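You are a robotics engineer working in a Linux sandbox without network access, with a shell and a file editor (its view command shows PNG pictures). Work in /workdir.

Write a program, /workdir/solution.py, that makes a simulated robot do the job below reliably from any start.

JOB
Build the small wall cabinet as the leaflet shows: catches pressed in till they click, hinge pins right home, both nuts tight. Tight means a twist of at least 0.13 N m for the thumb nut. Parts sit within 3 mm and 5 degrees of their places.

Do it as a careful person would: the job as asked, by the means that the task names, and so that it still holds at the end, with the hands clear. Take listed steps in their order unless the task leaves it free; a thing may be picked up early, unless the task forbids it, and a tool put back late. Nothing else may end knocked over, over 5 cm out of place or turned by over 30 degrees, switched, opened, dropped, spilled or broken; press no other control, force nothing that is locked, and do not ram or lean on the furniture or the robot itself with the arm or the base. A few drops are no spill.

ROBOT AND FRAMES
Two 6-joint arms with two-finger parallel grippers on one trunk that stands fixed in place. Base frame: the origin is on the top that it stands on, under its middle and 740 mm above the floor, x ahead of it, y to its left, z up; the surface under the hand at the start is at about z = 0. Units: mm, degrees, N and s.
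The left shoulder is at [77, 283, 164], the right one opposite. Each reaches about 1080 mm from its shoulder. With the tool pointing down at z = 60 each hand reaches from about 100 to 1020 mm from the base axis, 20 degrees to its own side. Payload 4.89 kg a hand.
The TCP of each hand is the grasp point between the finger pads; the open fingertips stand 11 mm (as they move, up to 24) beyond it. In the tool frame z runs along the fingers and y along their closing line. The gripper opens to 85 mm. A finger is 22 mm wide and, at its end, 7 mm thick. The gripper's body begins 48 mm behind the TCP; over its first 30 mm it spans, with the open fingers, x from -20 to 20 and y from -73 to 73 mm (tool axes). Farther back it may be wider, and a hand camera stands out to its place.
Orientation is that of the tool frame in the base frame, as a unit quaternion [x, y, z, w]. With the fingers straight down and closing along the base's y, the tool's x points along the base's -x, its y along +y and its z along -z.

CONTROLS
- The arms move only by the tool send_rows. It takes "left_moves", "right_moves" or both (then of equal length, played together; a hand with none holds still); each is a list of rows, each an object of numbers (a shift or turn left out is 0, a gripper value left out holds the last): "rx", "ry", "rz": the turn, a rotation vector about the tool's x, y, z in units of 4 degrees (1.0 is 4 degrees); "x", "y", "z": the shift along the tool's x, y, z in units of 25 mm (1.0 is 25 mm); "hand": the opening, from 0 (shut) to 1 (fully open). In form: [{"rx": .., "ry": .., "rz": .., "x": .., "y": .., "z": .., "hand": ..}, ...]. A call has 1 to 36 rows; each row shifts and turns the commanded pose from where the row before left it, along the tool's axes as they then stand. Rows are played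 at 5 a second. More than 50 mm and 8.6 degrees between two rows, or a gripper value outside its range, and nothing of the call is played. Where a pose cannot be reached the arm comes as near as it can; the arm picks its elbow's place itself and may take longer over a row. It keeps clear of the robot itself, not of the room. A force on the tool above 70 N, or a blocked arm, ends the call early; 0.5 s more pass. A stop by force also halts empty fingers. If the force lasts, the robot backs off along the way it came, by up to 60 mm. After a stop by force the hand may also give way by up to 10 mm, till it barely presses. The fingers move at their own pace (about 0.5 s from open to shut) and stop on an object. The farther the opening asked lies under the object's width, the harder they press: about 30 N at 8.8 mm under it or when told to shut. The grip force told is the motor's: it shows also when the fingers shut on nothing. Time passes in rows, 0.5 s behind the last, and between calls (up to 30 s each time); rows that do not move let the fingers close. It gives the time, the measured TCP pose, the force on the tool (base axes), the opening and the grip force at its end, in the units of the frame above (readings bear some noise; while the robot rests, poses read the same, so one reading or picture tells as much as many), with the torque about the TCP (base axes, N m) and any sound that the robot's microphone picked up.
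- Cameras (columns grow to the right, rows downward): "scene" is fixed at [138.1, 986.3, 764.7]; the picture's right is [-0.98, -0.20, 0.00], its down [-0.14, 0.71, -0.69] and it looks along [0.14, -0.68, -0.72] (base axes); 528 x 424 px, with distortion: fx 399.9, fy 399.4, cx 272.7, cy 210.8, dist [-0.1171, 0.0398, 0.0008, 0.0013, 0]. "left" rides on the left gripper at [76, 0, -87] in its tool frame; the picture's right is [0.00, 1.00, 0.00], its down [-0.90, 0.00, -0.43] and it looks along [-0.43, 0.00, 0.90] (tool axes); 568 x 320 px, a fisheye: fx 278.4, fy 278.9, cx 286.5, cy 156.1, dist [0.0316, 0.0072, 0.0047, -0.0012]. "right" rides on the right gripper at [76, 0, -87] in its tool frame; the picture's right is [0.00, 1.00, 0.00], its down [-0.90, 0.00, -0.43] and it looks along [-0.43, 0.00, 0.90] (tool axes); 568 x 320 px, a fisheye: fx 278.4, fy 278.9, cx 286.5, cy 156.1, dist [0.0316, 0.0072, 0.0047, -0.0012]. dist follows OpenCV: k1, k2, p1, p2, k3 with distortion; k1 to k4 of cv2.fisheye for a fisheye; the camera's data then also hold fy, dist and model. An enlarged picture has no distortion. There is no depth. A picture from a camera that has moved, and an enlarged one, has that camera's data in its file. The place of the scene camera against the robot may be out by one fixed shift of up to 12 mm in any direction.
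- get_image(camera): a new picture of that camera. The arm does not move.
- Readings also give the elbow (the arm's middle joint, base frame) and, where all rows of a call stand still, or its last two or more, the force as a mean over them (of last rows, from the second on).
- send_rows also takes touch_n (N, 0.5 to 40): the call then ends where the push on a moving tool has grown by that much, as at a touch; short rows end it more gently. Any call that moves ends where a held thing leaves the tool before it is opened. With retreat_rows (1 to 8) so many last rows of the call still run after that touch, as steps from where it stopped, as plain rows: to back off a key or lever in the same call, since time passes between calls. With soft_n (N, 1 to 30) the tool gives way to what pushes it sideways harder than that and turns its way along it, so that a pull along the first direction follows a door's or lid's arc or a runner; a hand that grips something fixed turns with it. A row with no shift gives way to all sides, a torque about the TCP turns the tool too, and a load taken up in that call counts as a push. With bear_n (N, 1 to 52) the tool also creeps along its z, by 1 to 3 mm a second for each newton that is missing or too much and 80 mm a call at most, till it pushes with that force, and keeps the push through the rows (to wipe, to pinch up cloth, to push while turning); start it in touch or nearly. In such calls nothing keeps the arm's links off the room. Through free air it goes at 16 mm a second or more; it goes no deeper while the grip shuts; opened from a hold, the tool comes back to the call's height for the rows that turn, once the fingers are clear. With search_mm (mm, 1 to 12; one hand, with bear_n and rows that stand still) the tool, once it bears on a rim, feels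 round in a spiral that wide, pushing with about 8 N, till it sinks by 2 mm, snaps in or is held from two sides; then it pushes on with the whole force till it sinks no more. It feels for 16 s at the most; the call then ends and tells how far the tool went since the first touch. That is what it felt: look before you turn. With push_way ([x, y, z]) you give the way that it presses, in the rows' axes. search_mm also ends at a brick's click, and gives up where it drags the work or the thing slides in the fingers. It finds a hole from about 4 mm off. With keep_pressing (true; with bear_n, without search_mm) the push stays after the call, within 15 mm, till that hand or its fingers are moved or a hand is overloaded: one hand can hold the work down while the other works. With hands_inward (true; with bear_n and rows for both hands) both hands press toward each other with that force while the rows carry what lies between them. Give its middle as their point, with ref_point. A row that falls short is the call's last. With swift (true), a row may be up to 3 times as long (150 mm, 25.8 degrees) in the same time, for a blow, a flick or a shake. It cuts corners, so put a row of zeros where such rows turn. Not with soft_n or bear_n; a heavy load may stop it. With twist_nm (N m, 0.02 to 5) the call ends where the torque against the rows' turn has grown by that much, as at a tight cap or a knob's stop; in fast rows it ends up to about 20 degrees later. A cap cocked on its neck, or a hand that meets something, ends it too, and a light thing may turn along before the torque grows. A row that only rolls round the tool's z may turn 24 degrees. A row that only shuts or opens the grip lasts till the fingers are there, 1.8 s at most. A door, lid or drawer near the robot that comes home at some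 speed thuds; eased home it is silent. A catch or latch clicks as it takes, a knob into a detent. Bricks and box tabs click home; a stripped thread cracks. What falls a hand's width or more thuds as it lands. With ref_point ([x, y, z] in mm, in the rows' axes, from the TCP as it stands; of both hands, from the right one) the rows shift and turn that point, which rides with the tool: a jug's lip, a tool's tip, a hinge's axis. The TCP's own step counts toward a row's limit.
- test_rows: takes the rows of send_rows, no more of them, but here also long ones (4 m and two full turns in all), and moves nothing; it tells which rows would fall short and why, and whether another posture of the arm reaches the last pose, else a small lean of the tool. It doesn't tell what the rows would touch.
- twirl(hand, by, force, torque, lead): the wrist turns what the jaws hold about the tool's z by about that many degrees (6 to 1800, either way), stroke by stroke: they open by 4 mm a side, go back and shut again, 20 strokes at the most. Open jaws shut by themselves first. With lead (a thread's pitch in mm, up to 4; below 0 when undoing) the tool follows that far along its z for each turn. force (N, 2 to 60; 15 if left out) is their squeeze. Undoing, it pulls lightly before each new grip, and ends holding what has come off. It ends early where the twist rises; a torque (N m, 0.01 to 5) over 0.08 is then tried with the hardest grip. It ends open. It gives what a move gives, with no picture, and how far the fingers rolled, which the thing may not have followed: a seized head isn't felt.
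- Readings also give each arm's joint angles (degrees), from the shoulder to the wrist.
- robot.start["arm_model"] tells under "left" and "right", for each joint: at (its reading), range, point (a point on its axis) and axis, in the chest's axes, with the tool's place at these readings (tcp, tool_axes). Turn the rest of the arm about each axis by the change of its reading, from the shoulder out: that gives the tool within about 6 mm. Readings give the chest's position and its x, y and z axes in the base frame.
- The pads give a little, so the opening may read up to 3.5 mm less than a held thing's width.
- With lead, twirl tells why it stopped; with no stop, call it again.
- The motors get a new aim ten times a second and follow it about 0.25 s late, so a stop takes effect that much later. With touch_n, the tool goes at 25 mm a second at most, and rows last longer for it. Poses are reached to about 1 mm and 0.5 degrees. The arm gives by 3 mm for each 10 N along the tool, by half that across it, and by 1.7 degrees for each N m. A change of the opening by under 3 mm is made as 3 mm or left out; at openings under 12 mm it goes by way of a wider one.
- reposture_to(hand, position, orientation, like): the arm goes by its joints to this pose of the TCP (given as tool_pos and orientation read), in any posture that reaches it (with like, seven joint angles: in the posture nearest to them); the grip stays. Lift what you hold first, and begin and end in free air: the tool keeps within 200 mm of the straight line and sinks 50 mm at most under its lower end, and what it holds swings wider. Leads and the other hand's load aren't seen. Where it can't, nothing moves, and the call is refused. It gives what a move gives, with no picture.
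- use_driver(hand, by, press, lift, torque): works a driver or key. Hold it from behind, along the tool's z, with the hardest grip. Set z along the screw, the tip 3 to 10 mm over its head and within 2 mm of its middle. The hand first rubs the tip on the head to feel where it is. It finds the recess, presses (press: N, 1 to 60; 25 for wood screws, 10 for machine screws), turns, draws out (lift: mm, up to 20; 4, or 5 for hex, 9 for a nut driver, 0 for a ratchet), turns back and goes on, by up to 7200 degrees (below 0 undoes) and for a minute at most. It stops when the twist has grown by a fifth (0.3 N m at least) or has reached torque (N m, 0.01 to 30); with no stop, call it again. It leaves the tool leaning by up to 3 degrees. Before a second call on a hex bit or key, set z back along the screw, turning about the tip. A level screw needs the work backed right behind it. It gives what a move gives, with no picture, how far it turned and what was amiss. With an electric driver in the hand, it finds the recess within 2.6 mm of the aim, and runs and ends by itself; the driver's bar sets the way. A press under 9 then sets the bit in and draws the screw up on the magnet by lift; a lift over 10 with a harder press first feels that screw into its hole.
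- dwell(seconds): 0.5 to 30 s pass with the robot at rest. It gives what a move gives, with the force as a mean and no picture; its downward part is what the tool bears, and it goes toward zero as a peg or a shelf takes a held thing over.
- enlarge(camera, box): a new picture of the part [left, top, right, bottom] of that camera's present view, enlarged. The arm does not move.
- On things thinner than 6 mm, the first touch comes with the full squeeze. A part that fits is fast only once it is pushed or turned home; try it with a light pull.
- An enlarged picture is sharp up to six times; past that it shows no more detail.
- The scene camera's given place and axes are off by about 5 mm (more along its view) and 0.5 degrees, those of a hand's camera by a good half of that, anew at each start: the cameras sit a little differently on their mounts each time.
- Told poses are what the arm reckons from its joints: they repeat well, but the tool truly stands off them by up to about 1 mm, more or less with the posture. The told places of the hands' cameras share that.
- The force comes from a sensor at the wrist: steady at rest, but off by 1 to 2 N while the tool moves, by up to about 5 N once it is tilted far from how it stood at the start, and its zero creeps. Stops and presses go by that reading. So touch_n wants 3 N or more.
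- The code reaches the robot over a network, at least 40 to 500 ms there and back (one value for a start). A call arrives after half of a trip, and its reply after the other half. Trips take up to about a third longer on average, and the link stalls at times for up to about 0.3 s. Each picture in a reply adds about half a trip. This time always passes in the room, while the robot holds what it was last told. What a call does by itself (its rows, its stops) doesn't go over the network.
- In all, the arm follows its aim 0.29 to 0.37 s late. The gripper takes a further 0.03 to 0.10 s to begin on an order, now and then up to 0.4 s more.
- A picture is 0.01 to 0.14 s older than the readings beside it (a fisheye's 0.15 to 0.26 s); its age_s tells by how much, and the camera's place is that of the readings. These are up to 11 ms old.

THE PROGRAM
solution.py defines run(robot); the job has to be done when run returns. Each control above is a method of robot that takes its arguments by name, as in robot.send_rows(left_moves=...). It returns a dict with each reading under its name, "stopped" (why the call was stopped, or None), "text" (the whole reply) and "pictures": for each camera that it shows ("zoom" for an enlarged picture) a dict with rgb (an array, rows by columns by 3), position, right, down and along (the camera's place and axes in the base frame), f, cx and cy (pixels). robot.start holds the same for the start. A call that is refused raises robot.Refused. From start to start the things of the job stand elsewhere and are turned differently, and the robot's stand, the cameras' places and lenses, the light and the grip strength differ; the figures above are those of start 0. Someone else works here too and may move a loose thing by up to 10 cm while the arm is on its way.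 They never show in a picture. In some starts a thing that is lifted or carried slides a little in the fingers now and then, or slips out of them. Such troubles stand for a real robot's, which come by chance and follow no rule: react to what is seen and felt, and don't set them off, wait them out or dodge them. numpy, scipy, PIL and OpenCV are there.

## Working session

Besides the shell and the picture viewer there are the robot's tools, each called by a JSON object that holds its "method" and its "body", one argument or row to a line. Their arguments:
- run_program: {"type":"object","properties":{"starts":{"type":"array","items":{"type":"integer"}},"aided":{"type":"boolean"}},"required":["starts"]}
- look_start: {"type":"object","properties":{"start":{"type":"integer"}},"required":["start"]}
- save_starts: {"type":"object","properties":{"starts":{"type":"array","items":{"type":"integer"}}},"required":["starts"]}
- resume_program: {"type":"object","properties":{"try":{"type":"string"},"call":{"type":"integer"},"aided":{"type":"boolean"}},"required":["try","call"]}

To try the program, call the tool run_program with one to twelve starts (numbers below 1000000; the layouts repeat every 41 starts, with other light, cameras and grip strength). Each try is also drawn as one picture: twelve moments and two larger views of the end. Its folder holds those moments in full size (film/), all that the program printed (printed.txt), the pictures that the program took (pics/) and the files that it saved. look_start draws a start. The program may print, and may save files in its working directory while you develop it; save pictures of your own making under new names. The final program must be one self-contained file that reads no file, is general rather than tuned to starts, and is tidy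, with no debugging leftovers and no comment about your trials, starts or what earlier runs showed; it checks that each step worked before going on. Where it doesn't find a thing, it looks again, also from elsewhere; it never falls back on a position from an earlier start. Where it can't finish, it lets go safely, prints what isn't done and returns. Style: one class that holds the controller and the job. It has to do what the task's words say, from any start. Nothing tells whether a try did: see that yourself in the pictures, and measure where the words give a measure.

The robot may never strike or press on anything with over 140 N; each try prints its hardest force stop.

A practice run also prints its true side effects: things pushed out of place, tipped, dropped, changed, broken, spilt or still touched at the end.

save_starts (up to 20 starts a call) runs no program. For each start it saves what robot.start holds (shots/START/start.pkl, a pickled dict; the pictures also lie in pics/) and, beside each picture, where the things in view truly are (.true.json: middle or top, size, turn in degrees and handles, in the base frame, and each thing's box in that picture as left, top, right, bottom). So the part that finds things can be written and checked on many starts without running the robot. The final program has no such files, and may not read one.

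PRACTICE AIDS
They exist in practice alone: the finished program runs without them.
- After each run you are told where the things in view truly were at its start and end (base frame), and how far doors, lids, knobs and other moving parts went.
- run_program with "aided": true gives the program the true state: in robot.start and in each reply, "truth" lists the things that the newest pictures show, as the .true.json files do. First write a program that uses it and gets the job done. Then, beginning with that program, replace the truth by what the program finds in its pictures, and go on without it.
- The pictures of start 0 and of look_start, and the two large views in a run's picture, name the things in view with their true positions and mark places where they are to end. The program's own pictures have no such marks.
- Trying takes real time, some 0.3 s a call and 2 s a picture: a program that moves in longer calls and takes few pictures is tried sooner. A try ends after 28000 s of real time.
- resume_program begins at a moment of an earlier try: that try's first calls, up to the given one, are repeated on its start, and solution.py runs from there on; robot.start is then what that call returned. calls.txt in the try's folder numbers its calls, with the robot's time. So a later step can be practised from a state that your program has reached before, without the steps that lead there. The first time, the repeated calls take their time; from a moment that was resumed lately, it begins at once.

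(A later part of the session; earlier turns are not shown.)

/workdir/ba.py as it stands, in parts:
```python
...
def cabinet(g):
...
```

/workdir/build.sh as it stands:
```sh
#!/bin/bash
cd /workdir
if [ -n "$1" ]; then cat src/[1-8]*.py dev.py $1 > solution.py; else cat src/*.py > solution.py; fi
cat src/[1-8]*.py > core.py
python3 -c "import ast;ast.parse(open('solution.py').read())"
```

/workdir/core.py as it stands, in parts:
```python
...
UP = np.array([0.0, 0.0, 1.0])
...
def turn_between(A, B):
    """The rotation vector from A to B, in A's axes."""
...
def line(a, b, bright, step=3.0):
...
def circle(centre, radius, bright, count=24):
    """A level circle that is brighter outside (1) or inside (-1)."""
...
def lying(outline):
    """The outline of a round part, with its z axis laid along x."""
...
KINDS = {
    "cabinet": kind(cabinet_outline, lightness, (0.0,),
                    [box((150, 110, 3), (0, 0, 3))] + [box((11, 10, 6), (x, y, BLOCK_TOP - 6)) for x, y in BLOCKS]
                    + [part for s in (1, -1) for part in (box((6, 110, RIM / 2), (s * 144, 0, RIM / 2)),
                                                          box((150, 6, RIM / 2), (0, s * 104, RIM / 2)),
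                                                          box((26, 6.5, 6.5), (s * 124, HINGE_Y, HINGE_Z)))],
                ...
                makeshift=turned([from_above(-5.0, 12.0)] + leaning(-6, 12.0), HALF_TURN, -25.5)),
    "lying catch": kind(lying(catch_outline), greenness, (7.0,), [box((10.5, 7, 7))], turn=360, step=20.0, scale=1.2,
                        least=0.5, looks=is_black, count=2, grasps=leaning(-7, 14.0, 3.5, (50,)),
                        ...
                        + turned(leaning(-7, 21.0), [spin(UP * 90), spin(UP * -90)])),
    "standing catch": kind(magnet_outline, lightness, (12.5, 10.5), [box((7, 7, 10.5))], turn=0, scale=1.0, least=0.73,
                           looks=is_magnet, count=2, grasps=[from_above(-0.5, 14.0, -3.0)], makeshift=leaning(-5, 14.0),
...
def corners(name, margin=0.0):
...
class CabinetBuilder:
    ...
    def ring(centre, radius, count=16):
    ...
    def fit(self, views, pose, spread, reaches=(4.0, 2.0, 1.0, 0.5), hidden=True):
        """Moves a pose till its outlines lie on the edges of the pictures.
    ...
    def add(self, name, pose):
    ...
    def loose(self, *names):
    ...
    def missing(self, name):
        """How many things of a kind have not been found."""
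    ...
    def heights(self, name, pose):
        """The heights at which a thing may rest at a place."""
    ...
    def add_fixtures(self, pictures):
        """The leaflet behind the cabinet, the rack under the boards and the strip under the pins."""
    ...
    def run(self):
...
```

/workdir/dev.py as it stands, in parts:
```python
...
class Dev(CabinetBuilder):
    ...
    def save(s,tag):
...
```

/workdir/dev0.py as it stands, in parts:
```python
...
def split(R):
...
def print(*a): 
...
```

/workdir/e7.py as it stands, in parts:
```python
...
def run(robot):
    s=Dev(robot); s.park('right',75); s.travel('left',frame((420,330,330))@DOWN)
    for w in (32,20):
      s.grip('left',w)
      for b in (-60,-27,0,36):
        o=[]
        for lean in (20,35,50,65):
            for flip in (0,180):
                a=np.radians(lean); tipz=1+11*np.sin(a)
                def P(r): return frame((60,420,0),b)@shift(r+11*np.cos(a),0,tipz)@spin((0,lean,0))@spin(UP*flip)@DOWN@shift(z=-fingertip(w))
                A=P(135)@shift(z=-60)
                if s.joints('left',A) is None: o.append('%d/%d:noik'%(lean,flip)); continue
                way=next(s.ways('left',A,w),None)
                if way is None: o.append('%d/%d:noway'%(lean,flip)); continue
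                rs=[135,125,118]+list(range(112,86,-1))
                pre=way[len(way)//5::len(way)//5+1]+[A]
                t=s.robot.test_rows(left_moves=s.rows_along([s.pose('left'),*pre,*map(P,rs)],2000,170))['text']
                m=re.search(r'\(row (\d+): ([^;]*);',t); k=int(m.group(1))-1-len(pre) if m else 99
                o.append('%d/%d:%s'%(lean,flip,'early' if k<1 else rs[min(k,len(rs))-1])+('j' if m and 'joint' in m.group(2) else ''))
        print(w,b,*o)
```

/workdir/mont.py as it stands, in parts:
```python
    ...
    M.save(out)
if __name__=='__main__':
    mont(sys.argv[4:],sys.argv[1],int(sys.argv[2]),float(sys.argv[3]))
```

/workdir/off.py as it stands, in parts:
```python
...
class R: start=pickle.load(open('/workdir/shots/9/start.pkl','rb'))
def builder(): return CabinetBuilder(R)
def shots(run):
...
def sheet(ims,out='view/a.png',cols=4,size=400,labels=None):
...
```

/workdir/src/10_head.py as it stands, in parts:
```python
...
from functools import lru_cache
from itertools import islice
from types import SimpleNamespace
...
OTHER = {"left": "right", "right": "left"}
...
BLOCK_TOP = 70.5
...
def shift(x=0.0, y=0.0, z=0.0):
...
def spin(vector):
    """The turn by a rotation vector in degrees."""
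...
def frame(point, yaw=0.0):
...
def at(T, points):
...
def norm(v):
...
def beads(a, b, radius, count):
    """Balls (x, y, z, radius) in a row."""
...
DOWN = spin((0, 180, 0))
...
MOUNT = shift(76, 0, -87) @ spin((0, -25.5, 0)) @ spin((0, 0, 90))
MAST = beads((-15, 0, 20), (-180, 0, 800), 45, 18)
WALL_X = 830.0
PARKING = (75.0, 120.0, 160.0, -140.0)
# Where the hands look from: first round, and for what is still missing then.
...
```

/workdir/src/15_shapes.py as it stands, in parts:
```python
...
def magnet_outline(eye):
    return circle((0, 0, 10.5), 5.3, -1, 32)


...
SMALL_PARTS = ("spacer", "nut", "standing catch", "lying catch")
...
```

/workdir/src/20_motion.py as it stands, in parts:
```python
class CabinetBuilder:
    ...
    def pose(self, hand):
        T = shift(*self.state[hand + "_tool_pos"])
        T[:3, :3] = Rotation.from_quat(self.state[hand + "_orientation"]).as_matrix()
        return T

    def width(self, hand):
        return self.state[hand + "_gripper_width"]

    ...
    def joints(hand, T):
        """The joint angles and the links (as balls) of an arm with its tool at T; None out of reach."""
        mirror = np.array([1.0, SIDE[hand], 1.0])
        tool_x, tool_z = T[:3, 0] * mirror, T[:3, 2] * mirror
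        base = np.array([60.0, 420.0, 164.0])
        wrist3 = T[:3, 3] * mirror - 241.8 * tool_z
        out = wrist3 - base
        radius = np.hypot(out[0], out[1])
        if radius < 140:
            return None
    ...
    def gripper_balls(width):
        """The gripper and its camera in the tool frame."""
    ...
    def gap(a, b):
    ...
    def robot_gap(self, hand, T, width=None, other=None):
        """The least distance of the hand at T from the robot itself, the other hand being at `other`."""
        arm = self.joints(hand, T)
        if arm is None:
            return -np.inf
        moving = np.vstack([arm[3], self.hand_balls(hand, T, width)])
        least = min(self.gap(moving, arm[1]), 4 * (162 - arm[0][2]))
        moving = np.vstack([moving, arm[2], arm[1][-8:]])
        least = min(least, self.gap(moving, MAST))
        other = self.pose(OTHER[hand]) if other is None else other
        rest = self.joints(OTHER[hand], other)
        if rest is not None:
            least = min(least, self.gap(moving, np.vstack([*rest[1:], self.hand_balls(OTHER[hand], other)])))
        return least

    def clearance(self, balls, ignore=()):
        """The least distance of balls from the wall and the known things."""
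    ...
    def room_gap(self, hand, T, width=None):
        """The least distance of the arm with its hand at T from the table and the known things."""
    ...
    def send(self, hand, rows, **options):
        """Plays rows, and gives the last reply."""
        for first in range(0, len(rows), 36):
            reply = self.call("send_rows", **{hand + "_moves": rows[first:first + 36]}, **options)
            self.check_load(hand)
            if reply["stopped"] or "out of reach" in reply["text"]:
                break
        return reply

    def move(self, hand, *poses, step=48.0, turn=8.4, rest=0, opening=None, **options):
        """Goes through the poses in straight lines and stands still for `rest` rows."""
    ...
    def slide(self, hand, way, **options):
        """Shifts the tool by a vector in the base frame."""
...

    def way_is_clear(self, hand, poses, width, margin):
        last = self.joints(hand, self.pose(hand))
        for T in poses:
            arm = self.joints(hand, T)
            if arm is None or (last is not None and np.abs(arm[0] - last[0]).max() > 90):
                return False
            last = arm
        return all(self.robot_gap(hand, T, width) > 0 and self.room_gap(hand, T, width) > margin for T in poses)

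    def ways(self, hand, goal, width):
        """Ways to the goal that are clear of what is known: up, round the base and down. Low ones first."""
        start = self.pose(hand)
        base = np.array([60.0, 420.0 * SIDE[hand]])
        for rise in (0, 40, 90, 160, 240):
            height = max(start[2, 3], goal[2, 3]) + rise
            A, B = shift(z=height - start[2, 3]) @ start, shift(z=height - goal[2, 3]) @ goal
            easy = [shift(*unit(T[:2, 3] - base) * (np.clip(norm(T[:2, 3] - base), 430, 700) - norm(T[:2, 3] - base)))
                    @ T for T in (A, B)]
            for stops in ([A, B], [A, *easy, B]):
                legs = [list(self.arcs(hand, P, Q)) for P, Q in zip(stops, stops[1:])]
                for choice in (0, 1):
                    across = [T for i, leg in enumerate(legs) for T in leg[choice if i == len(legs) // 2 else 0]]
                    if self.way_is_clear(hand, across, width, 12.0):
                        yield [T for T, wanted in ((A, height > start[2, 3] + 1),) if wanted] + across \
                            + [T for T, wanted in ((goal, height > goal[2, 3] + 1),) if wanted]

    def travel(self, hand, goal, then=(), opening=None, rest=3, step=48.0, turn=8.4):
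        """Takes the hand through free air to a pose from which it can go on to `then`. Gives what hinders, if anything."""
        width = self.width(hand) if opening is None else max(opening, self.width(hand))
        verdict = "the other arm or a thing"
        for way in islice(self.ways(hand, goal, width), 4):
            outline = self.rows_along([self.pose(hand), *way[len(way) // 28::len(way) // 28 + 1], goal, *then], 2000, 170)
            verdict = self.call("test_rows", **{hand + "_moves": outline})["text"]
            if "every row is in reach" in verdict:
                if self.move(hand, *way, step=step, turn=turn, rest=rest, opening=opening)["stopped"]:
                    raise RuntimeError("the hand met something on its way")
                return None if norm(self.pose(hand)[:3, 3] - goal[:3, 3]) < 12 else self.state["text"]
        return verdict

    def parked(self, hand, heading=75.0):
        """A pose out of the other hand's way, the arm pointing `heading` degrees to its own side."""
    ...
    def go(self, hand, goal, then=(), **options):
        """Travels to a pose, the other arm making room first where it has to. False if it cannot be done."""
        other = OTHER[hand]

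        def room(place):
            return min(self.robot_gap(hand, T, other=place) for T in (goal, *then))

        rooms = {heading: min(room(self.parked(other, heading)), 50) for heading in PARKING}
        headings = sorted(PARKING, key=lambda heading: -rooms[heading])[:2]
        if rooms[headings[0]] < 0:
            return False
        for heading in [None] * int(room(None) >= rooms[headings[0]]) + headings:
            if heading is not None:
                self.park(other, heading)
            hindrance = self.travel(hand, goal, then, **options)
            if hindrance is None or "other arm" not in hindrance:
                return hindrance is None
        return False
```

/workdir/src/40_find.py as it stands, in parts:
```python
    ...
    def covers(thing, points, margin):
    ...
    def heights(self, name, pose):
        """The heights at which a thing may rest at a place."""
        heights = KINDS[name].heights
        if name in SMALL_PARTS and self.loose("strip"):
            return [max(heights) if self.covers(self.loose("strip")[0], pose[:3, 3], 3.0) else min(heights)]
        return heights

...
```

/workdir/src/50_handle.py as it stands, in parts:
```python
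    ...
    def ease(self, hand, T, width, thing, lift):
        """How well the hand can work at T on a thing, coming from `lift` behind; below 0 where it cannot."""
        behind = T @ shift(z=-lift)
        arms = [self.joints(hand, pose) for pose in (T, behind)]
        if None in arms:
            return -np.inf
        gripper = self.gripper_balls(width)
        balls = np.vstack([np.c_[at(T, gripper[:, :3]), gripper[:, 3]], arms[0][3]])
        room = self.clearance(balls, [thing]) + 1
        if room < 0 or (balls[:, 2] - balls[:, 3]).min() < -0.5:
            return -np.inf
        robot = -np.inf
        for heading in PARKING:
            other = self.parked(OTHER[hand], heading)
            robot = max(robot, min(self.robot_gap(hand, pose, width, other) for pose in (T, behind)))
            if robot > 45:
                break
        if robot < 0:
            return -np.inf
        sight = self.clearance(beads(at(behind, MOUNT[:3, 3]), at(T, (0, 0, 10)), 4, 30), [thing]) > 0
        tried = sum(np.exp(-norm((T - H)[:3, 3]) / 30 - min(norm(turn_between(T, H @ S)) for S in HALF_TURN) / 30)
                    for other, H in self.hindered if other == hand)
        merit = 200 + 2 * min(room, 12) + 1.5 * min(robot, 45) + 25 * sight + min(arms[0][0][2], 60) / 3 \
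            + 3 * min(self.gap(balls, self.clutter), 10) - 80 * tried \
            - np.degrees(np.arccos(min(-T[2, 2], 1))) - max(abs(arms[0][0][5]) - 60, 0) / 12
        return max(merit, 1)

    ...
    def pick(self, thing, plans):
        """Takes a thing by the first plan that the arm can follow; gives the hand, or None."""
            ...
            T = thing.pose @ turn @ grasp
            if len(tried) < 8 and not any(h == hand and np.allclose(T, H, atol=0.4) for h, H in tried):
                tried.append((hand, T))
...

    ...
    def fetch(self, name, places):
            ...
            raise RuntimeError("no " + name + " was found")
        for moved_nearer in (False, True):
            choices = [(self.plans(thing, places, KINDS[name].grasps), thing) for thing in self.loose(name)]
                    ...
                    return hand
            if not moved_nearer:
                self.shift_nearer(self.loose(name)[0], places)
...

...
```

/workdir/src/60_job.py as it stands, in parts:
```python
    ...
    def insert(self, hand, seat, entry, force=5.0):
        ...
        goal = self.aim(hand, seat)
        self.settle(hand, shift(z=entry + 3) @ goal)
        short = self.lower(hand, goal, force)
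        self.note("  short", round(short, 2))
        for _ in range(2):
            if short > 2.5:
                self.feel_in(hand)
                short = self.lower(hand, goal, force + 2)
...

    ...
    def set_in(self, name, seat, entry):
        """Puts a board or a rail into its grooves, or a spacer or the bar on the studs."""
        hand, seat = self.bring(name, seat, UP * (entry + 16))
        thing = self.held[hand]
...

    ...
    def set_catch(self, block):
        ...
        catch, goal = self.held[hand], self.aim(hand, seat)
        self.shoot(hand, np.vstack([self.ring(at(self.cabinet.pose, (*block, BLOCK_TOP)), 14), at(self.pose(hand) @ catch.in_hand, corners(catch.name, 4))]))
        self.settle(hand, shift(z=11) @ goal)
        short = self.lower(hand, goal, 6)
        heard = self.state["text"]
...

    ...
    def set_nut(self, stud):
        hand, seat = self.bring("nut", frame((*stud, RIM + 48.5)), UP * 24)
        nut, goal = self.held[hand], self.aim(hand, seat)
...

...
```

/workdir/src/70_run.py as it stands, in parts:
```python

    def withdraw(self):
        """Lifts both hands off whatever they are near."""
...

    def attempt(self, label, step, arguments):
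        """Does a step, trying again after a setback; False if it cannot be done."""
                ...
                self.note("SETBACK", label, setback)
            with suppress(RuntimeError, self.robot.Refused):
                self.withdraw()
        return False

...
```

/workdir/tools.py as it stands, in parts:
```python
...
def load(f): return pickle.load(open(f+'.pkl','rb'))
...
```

View /workdir/view/a.png

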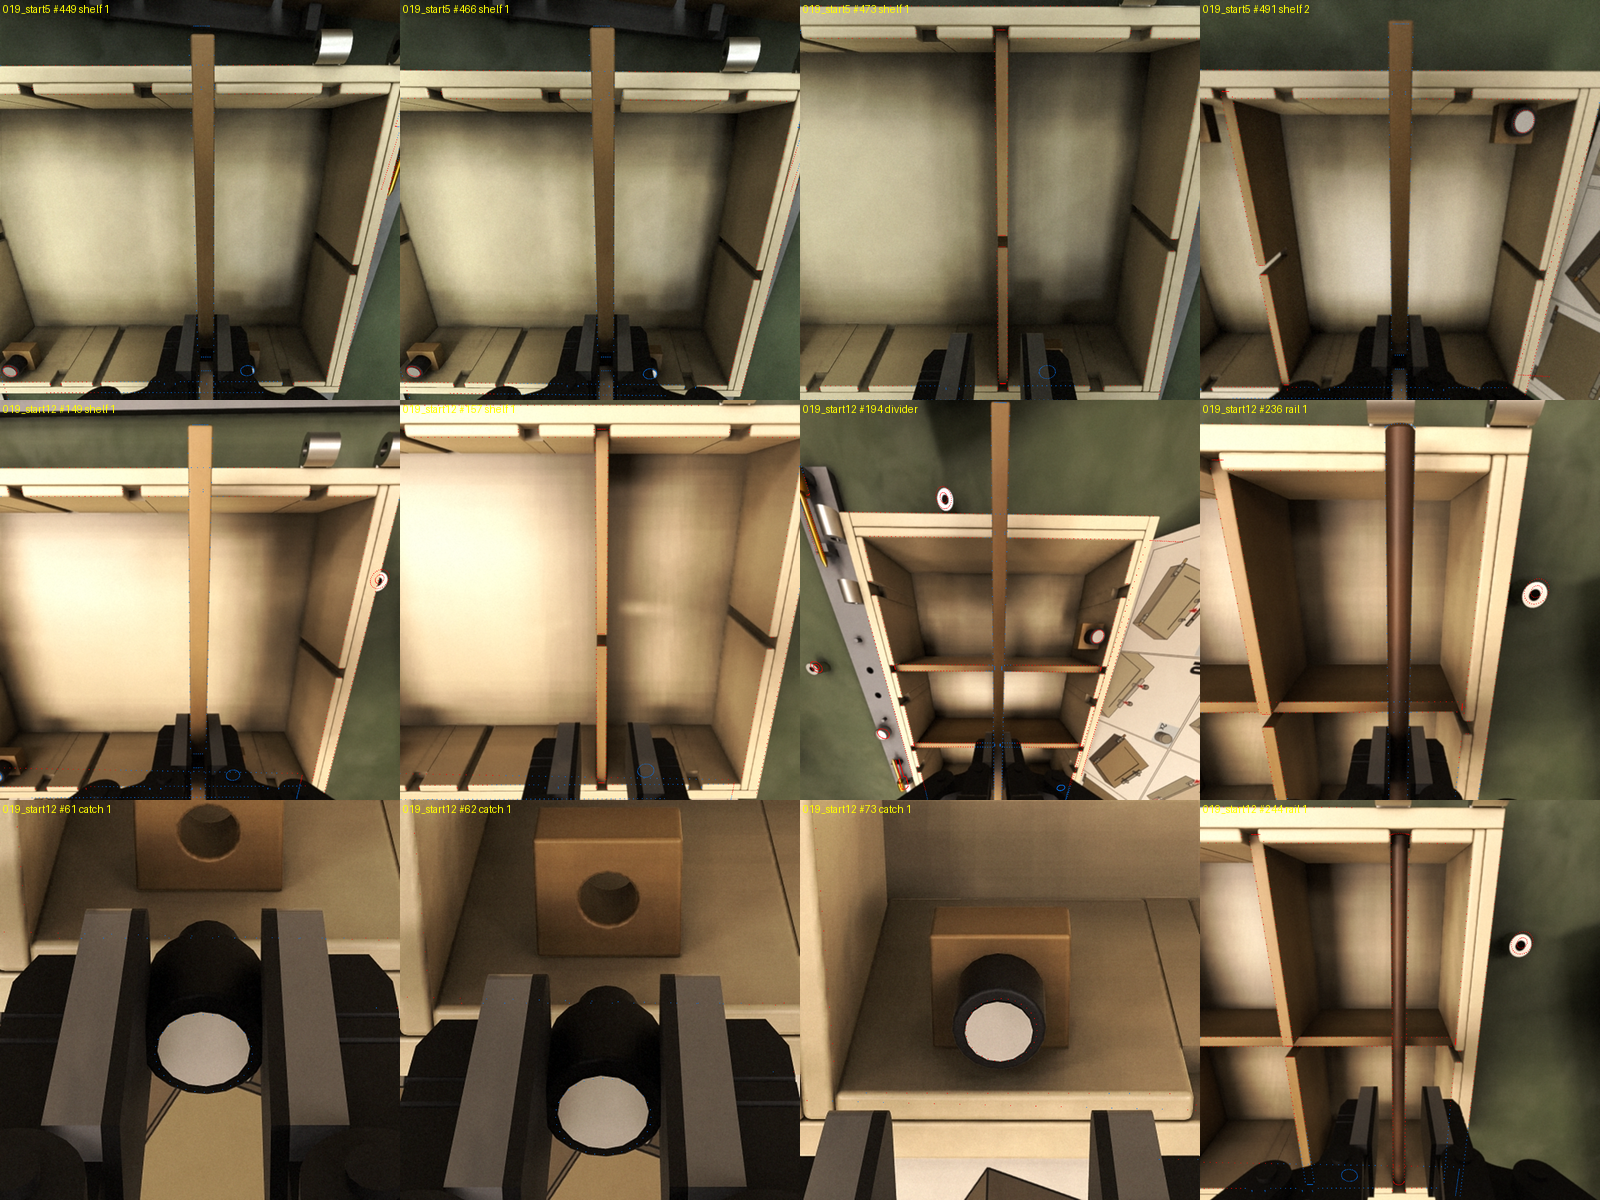

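```bash
cd /workdir && cat > ksim.py <<'EOF'
"""kinematic stand-in: checks only the planning (reach, ways, relays) on the seen layouts"""
from off import *
import time, io, contextlib
L=pickle.load(open('layouts.pkl','rb'))
class Rb:
    start=R.start
    class Refused(Exception): pass
class K(CabinetBuilder):
    def __init__(s,n):
        super().__init__(Rb); s.state=dict(s.state,stopped=None,text=''); s.out=[]; s.tests=0; s.bad=0; s.rows=0; s.n=n
        rng=np.random.default_rng(n); T=L[n]
        for t in T:
            k=t['name'].split()[-1]; c=np.array(t['centre']); y=t['yaw']
            if k=='cabinet': s.cabinet=s.add(k,frame((*c[:2],0),y)@shift(0,6.75,0))
            elif k=='door': s.add(k,frame((*c[:2],30),y)@shift(0,6.75,0))
            elif k in('shelf','divider','bar'): s.add(k,frame(c,y))
            elif k=='rail': s.add(k,frame(c,y+90))
            elif k in('nut','spacer'): s.add(k,frame((*c[:2],{'nut':8.5,'spacer':10}[k]+10*(c[2]>14))))
            elif k=='catch': s.add('lying catch',frame(c,y+180)) if c[2]<9 else s.add('standing catch',frame((*c[:2],12.5)))
            elif k=='leaflet': s.add(k,frame((c[0]-81,c[1],0)))
        P=[np.array(t['centre']) for t in T if t['name'].endswith('pin')] or [np.array([215.,333,24]),np.array([215.,11,24])]
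        for a,b in (P,P[::-1]): s.add('pin',frame(a,np.degrees(np.arctan2(*(b-a)[1::-1]))))
        if not s.loose('leaflet'): s.add('leaflet',frame((max(at(s.cabinet.pose,corners('cabinet'))[:,0].max()+20,540),s.cabinet.pose[1,3]+20,0)))
        s.add_fixtures([])
        for k in('nut','spacer'):
            while s.missing(k):
                p=np.r_[rng.uniform((70,0),(330,450)),KINDS[k].heights[0]]
                if s.clearance(np.array([[*p,10]]))>15 and norm(p[:2]-(60,420))>100 and norm(p[:2])>120: s.add(k,frame(p))
        pts=np.array([(x,y,0.) for x in range(130,560,25) for y in range(-400,420,25)])
        s.bare_places=np.array([p for p in pts if s.clearance(np.array([[p[0],p[1],25,0]]))>30 and min(norm(p[:2]-(60,420)),norm(p[:2]-(60,-420)))>130])
        s.calibrated={'left','right'}
        for h,p,y in (('left',(260,400,380),-60),('right',(400,-170,300),0)): s.put(h,frame(p,y)@DOWN)
    def put(s,h,T): s.state[h+'_tool_pos']=T[:3,3].copy(); s.state[h+'_orientation']=Rotation.from_matrix(T[:3,:3]).as_quat()
    def judge(s,h,T,w):
        a=s.joints(h,T)
        if a is None: return 'joint'
        g=s.gripper_balls(w).copy(); g[:3,3]+=12; g[3:6,3]-=10; g[6:15,3]-=8; g[23:32,3]-=8; B=np.vstack([a[3]-(0,0,0,8),np.c_[at(T,g[:,:3]),g[:,3]]])
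        if a[0][2]>159 or s.gap(B,a[1])<25: return "the robot's body"
        B=np.vstack([B,a[2],a[1][-8:]])
        if s.gap(B,MAST0)<12: return "the robot's body"
        o=OTHER[h]; O=s.pose(o); b=s.joints(o,O); g=s.gripper_balls(s.width(o))
        if s.gap(B,np.vstack([*b[1:],np.c_[at(O,g[:,:3]),g[:,3]]]))<24: return 'the other arm'
    def call(s,name,**k):
        s.state=dict(s.state,stopped=None,text='heard: snap')
        if name=='twirl': s.state['stopped']='the twist at the wrist rose to the torque asked for'
        if name not in('send_rows','test_rows'): return s.state
        h='left' if 'left_moves' in k else 'right'; T=s.pose(h); w=s.width(h); s.tests+=name=='test_rows'
        for r in k[h+'_moves']:
            T1=T@shift(*[25*r.get(a,0) for a in 'xyz'])@spin([4*r.get('r'+a,0) for a in 'xyz'])
            if 'hand' in r: w=r['hand']*85 or s.want
            if r and (name=='test_rows' or len(k[h+'_moves'])<8):
                why=s.judge(h,T1,w)
                if why:
                    if name=='test_rows': s.bad+=1; return dict(text='fall short '+why)
                    s.out.append('SHORT(%s)'%why); s.state['text']='out of reach'; break
            T=T1
        if name=='test_rows': return dict(text='every row is in reach')
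        s.rows+=len(k[h+'_moves']); s.put(h,T); s.state[h+'_gripper_width']=w; return s.state
    def take(s,hand,thing,grasp,width,turn): s.want=width; return super().take(hand,thing,grasp,width,turn)
    def lower(s,hand,goal,*a,**k): return super().lower(hand,goal,beyond=0)
    want=12.
    def settle(s,hand,goal,*a,**k): s.move(hand,goal)
    def examine(s,*a): return True
    def shoot(s,*a): return None
    def find_cabinet(s,*a): return True
    def measure_held(s,*a): return True
    def inspect(s,*a): return True
    def measure_door(s,hand): return s.pose(hand)@s.held[hand].in_hand
    def survey(s): raise RuntimeError('survey')
    def note(s,*w):
        if w[0]=='pick': s.out.append(''.join(x[0] for x in w[1].split())[:2].ljust(1)+w[1][1]*(' ' not in w[1])+w[2][0].upper()+(str(w[5]) if w[5] else ''))
        if w[0]=='SETBACK': s.out.append('!'+w[1]+':'+str(w[2])[:28]+'!')
        if w[0]=='pull': s.out.append('pull%d'%w[1][0])
MAST0=beads((-10,0,20),(-200,0,800),45,30)
if __name__=='__main__':
    for n in map(int,sys.argv[1:]):
        s=K(n); t0=time.time()
        with contextlib.redirect_stdout(io.StringIO()) as f: s.run()
        import itertools
        print(n,'OK' if 'built' in f.getvalue() else 'FAIL','%.0fs t%d/%d r%d'%(time.time()-t0,s.bad,s.tests,s.rows),*[k for k,_ in itertools.groupby(s.out,lambda x:x if x[0] in '!S' else object()) for k in [next(_)]],flush=True)
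EOF
cat > kall.sh <<'EOF'
#!/bin/bash
export OMP_NUM_THREADS=1 OPENBLAS_NUM_THREADS=1
python3 ksim.py $(seq 0 2 29) > o1.txt 2>&1 & python3 ksim.py $(seq 1 2 29) > o2.txt 2>&1; wait; sort -n o1.txt o2.txt | cut -c1-${W:-260}
EOF
chmod +x kall.sh
python3 - <<'EOF'
p='src/20_motion.py'; s=open(p).read()
s=s.replace("4 * (162 - arm[0][2]))","4 * (165 - arm[0][2]))")
open(p,'w').write(s)
p='src/10_head.py'; s=open(p).read()
s=s.replace("PARKING = (75.0, 120.0, 160.0, -140.0)","PARKING = (75.0, 120.0, 160.0)").replace("MAST = beads((-15, 0, 20), (-180, 0, 800), 45, 18)","MAST = beads((-10, 0, 20), (-200, 0, 800), 35, 24)")
open(p,'w').write(s)
EOF
./build.sh; time python3 ksim.py 2 17
```

```text
2 OK 16s t0/51 r1745 scR lcR20 !catch 2:no hand can bring the lying ! lcR lcR50 scL shL shL diL raL raL raR doL piL piL18 spL spL baL nuL nuL35 nuL
17 OK 13s t16/63 r1737 scL lcR35 lcL50 scL shL shL diR raL raL raL doL piL piR spL spL baL nuR nuR
real	0m30.315s
user	0m30.379s
sys	0m0.120s
```

```bash
cd /workdir && cat > t6.py <<'EOF'
from off import *
s=builder()
def either(e): e=e.copy(); e[:,6:]=0; return e
def board(L,H): return lambda eye: either(np.vstack([line((16,k*3,H),(L-1,k*3,H),(0,0,0),2) for k in(1,-1)]+[line((L,-2,H),(L,2,H),(0,0,0),.25)]))
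def rail(eye):
    e=lying(rail_outline)(eye); return either(e[e[:,0]>16])
O={'shelf':board(102,36),'divider':board(142,29),'rail':rail}
for run in sorted(glob.glob('runs/019_*')):
    P=shots(run); o=[]
    for a,p in zip(P,P[1:]):
        h=[t for t in p['things'] if t[4]]
        if not h or not any(t[4] for t in a['things']) or a['call']!=p['call']-1: continue
        name,_,_,H,_=h[0]; s.mount[p['hand']]=p['mount']; p['tool']=np.eye(4)
        if name in O:
            if H[0,0]<0: H=H@spin(UP*180)
            T,sh=s.fit([(p,lightness,O[name])],H,(2,.5,4,0,2,.3),(2,1,.5,.3),hidden=False)
            o.append('%s %.2f %s %s'%(name[:2],sh,(T-H)[:3,3].round(1),turn_between(H,T)[1:].round(1)))
        elif name=='standing catch' and a['call']-1 not in [q['call'] for q in P]:
            out=[]
            T,sh=s.fit([(p,lightness,lambda eye:circle((0,0,10.5),5.45,-1,48))],H,(2,.5,4,0,0,0),(2,1,.5,.3),hidden=False)
            o.append('ca %.2f %s'%(sh,(T-H)[:3,3].round(1)))
    print(run[14:],' | '.join(o))
EOF
python3 t6.py | sed 's/  */ /g'
```

```text
11 ca 1.00 [-6.4 0.2 9.3] | ca 1.00 [-6.4 0.2 9.4] | sh 0.89 [ 0. -0.1 -0.9] [-0.3 -0. ] | sh 0.89 [ 0.3 -0.1 -0.6] [-0.6 0. ] | di 0.89 [-0.3 -0.2 0.2] [-0.8 -0. ] | ra 0.86 [ 0.9 -0.1 2.1] [ 0. -0.]
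12 ca 1.00 [-6.9 -0.3 9.3] | ca 1.00 [-6. 0.1 8.4] | sh 0.90 [-0.2 -0.1 -0.7] [-0.7 -0. ] | sh 0.90 [-0.2 -0.1 -1.2] [-0.7 -0. ] | di 0.86 [ 1. -0.1 0.7] [ 0.2 -0. ] | ra 0.90 [ 0.6 -0. 1.6] [ 0.1 -0. ]
13 ca 1.00 [-6.3 -0.1 7.8] | ca 1.00 [-6.4 -0.1 8. ] | sh 0.92 [-0.4 -0.1 -1.2] [-0.5 -0.1] | sh 0.91 [-0.1 -0. -1.5] [-0.5 -0.1] | di 0.83 [ 1.7 -0. 1.2] [0.4 0. ]
17 ca 1.00 [-5.8 0.1 6.8]
2 ca 1.00 [-6.1 -0.1 8. ]
20 ca 1.00 [-6.4 -0. 8.1] | ca 1.00 [-5.8 -0.2 7.7] | sh 0.93 [ 0. -0. 0.3] [-0.5 -0.1] | sh 0.88 [-0.3 -0. -1. ] [-0.7 -0.1] | di 0.76 [ 0. -0.2 0.1] [-0.1 -0. ]
5 ca 1.00 [-6.2 0.1 8.6] | ca 1.00 [-6. -0.2 7.3] | sh 0.89 [0.9 0.1 3.8] [1. 0.] | sh 0.94 [0.1 0.1 1.5] [ 0.4 -0. ] | sh 0.95 [ 1.1 -0.1 1.5] [-0.3 -0. ] | di 0.89 [ 0.7 -0.1 -1.1] [ 0.9 -0. ]
9 ca 1.00 [-6.2 -0. 8. ] | ca 1.00 [-6. -0.1 7. ] | sh 0.96 [ 0.2 -0. 0. ] [-0.3 0. ] | sh 0.90 [-0.4 -0.1 -0.9] [-0.6 -0. ]
```

```bash
cd /workdir && python3 - <<'EOF'
def sub(p,*pairs):
    s=open(p).read()
    for a,b in zip(pairs[::2],pairs[1::2]):
        assert a in s,(p,a)
        s=s.replace(a,b)
    open(p,'w').write(s)
open('ed.py','w').write('''def sub(p,*pairs):
    p='/workdir/src/'+p; s=open(p).read()
    for a,b in zip(pairs[::2],pairs[1::2]):
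        assert a in s,(p,a)
        s=s.replace(a,b)
    open(p,'w').write(s)
def block(p,start,end,new):
    p='/workdir/src/'+p; s=open(p).read(); i=s.index(start); j=s.index(end,i+1) if end else len(s)
    open(p,'w').write(s[:i]+new+s[j:])
''')
from ed import *
sub('15_shapes.py',"circle((0, 0, 10.5), 5.3, -1, 32)","circle((0, 0, 10.5), 5.9, -1, 36)")
sub('40_find.py','''        if name in SMALL_PARTS and self.loose("strip"):
            return [max(heights) if self.covers(self.loose("strip")[0], pose[:3, 3], 3.0) else min(heights)]
''','''        for carrier in self.loose("strip" if name in SMALL_PARTS + ("pin",) else "rack" if name == "rail" else None):
            return [max(heights) if self.covers(carrier, pose[:3, 3], 3.0) else min(heights)]
''')
block('20_motion.py','    def way_is_clear(','    def ways(','''    def way_is_clear(self, hand, poses, width, margin):
        last = self.joints(hand, self.pose(hand))
        for T in poses:
            arm = self.joints(hand, T)
            if arm is None or (last is not None and np.abs(arm[0] - last[0]).max() > 90):
                return False
            last = arm
        return all(self.robot_gap(hand, T, width) > margin and self.room_gap(hand, T, width) > 12 for T in poses)

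''')
sub('20_motion.py','''        for rise in (0, 40, 90, 160, 240):
''','''        for margin, rise in product((32.0, 10.0), (0, 40, 90, 160, 240)):
''','self.way_is_clear(hand, across, width, 12.0)','self.way_is_clear(hand, across, width, margin)',
'min(room(self.parked(other, heading)), 50)','min(room(self.parked(other, heading)), 60)')
sub('10_head.py','from itertools import islice','from itertools import islice, product')
sub('50_handle.py','len(tried) < 8','len(tried) < 14','''        for moved_nearer in (False, True):''','''        for relays_left in (2, 1, 0):''','if not moved_nearer:','if relays_left:',
'''            if robot > 45:''','''            if robot > 55:''','1.5 * min(robot, 45)','3 * min(robot, 30) + min(robot, 55)','if robot < 0:','if robot < 8:')
sub('60_job.py','''        self.settle(hand, shift(z=entry + 3) @ goal)
''','''        self.settle(hand, shift(z=entry + 9) @ goal)
        seated = min(entry / 2, 12)
''','if short > 2.5:\n                self.feel','if short > seated:\n                self.feel','if short > 2.5:\n            self.slide(hand, UP * (entry','if short > seated:\n            self.slide(hand, UP * (entry',
'UP * (entry + 16))','UP * (entry + 22))','''        self.shoot(hand, np.vstack([self.ring(at(self.cabinet.pose, (*block, BLOCK_TOP)), 14), at(self.pose(hand) @ catch.in_hand, corners(catch.name, 4))]))
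        self.settle(hand, shift(z=11) @ goal)''','''        self.settle(hand, shift(z=16) @ goal)''','''        self.settle(hand, shift(z=11) @ goal)
        self.note("  short", round(self.lower(hand, goal, 4), 2))''','''        self.settle(hand, shift(z=15) @ goal)
        self.note("  short", round(self.lower(hand, goal, 4), 2))''','UP * 24)','UP * 28)')
block('70_run.py','    def withdraw','    def attempt','')
sub('70_run.py','''            with suppress(RuntimeError, self.robot.Refused):
                self.withdraw()
''','')
EOF
./build.sh; time ./kall.sh
```

```text
0 OK 10s t0/46 r1592 scL lcL50 scL shL shL diR raL raL raL doL piL piR spR spL baR nuR nuR
1 OK 25s t31/100 r2110 lcR50 scL lcR50 scL shL shL diR raL raL raL doL piL piR spL spR baR nuR nuL35 nuR
2 OK 15s t0/47 r1688 scR lcR20 lcR50 scL shL shL diL raL raL raR doL piL piL18 spL spL baL nuL nuL35 nuL
3 FAIL 7s t0/4 r119 scL !catch 2:no hand can take the lying c!
4 FAIL 34s t8/49 r476 lcL50 !catch 1:no way to put the lying catc!
5 OK 17s t0/60 r2258 pull-16 lcR lcL50 scL lcR lcL50 scL shL shL diL raL raL raR doL piL18 piL27 SHORT(the robot's body) piR spR spR baL nuR nuR
6 OK 9s t0/48 r1706 scL lcL50 scL shL shL diR raL raL raR doL piR piL spL spR baL nuR nuR
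7 OK 11s t2/51 r1905 lcL50 scL lcR50 scL shL shL diL raL raL raL doL piL piR spL spR baL nuR nuR
8 OK 28s t0/61 r2110 lcL lcR50 scR lcL lcR50 scR shL shR diL raR raR raR doR piR piL spL spL35 spL baR nuR nuL
9 OK 9s t0/49 r1744 scR lcR50 scL shL shL diR raL raL raL doL piL piL18 spR spL baL nuR nuR
10 OK 14s t0/50 r1674 scR lcL50 scL shL shL diR raL raL raL doL piL piL18 spL spR baR nuR nuL20 nuR
11 OK 30s t20/83 r2190 lcR20 lcR lcR50 scR lcR lcR50 scL shR shR diR raL raR raR doL piL piL18 spL spR baR nuL nuL20 nuR
12 OK 10s t0/45 r1511 scL lcR lcL50 scL shR shR diR raR raR raR doL piL piR spR spR baR nuR nuR
13 OK 79s t58/153 r2386 lcR lcL50 scL lcR lcL50 scL shL shL diL raL raL raL doL piL piR spL spL baL nuL35 nuR nuR
14 OK 14s t0/57 r1942 pull-17 scR lcR lcR50 scL shR shL diL raL raL raL doL piL18 piL39 piR spR spL baL nuR nuR
15 OK 14s t0/54 r1872 lcR50 scL lcR50 scR shL shL diR raL raL raL doL piL piR spL spL20 spL baL nuR nuR
16 OK 8s t0/43 r1543 scR lcR50 scL shR shR diR raR raR raR doR piR piL spR spL baR nuR nuR
17 OK 14s t12/61 r1820 scL lcR35 lcL50 scL shL shL diR raL raL raL doL piL piR spL spR baR nuR nuR
18 OK 16s t1/56 r2031 lcL50 scL lcR20 lcR50 scL shL shL diR raL raL raL doL piL piR spL spR20 SHORT(the other arm) spL baR nuR nuR
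19 OK 16s t0/54 r1767 scL lcL50 scL shL shL diR raL raL raR doL piR piL spL spL35 spL baL nuR nuR
20 OK 12s t0/49 r1880 scR lcL lcL50 scL shL shL diR raL raL raL doL piL piR spL spR baR nuL nuR
21 OK 14s t0/53 r1691 lcL50 scL lcR50 scL shR shR diR raR raR raR doL piL piL18 spL spL baR nuR nuR20 nuR
22 OK 47s t48/110 r1701 lcL50 scL lcL50 scL shL shL diL raL raL raL doL piL piL18 SHORT(the robot's body) spL spL35 spL baR nuR nuR
23 FAIL 56s t5/110 r1581 lcL50 scL lcL20 lcL50 scL shR shR diR raR raR raR doR !door:no way to the cabinet with t! !clearing the right hand:no way to put the door down!
24 OK 11s t0/48 r1682 lcR50 scR lcL lcR50 scL shR shR diR raR raR raR doR piR piL spL spL baR nuL nuL
25 FAIL 79s t0/141 r2428 scL lcR lcL50 scR shR shR diR raL raL raL doL piL piR spL spL20 spR !pull bar:no hand can take the bar!
26 OK 47s t12/78 r1985 scL lcR lcR50 scL shR shR diR raR raR raR doL piR piL spL spL35 spR baR nuR nuR20 nuR
27 OK 11s t0/53 r1967 lcL50 scL lcR lcR50 scL shL shL diR raL raL raL doL piL piR spL spR baL nuR nuR
28 OK 14s t0/52 r1883 lcL50 scL lcR lcR50 scL shL shL diR raL raL raL doL piL piR spL spR baR nuR nuR20 nuR
29 OK 13s t0/56 r2128 pull-15 lcR50 scR lcR lcR50 scR shL shL diL raR raL raL doL piR piL27 piR spL spL baL nuL nuR
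real	6m37.002s
user	11m22.427s
sys	0m0.235s
```

```bash
cd /workdir && cat > kplot.py <<'EOF'
from ksim import *
def plot(s,size=520):
    im=Image.new('RGB',(size,size),(60,80,50)); d=ImageDraw.Draw(im); k=size/1500
    P=lambda p:((800-p[1])*k,(1100-p[0])*k)
    for t in s.things:
        for c,h in KINDS[t.name].boxes:
            pts=at(t.pose@c,np.reshape(np.meshgrid(*[(-1,1)]*3),(3,-1)).T*h)[:,:2].astype(np.float32)
            d.polygon([P(p) for p in cv2.convexHull(pts)[:,0]],outline=(255,80,80) if 'catch' in t.name else (255,255,0) if t.name=='bar' else (220,220,220))
    for y in(420,-420): u,v=P((60,y)); d.ellipse([u-76*k,v-76*k,u+76*k,v+76*k],outline=(0,200,255))
    for p in s.bare_places: d.point(P(p),fill=(0,255,0))
    d.text((3,3),str(s.n)); return im.crop((0,size*.25,size,size*.8))
if __name__=='__main__': sheet([plot(K(int(n)),800) for n in sys.argv[1:]],cols=2,size=800); im=Image.open('view/a.png'); rows=im.height//800; o=Image.new('RGB',(1600,440*rows)); [o.paste(im.crop((0,800*r,1600,800*r+440)),(0,440*r)) for r in range(rows)]; o.save('view/a.png')
EOF
python3 kplot.py 3 4 23 25
```

```text
(no output)
```

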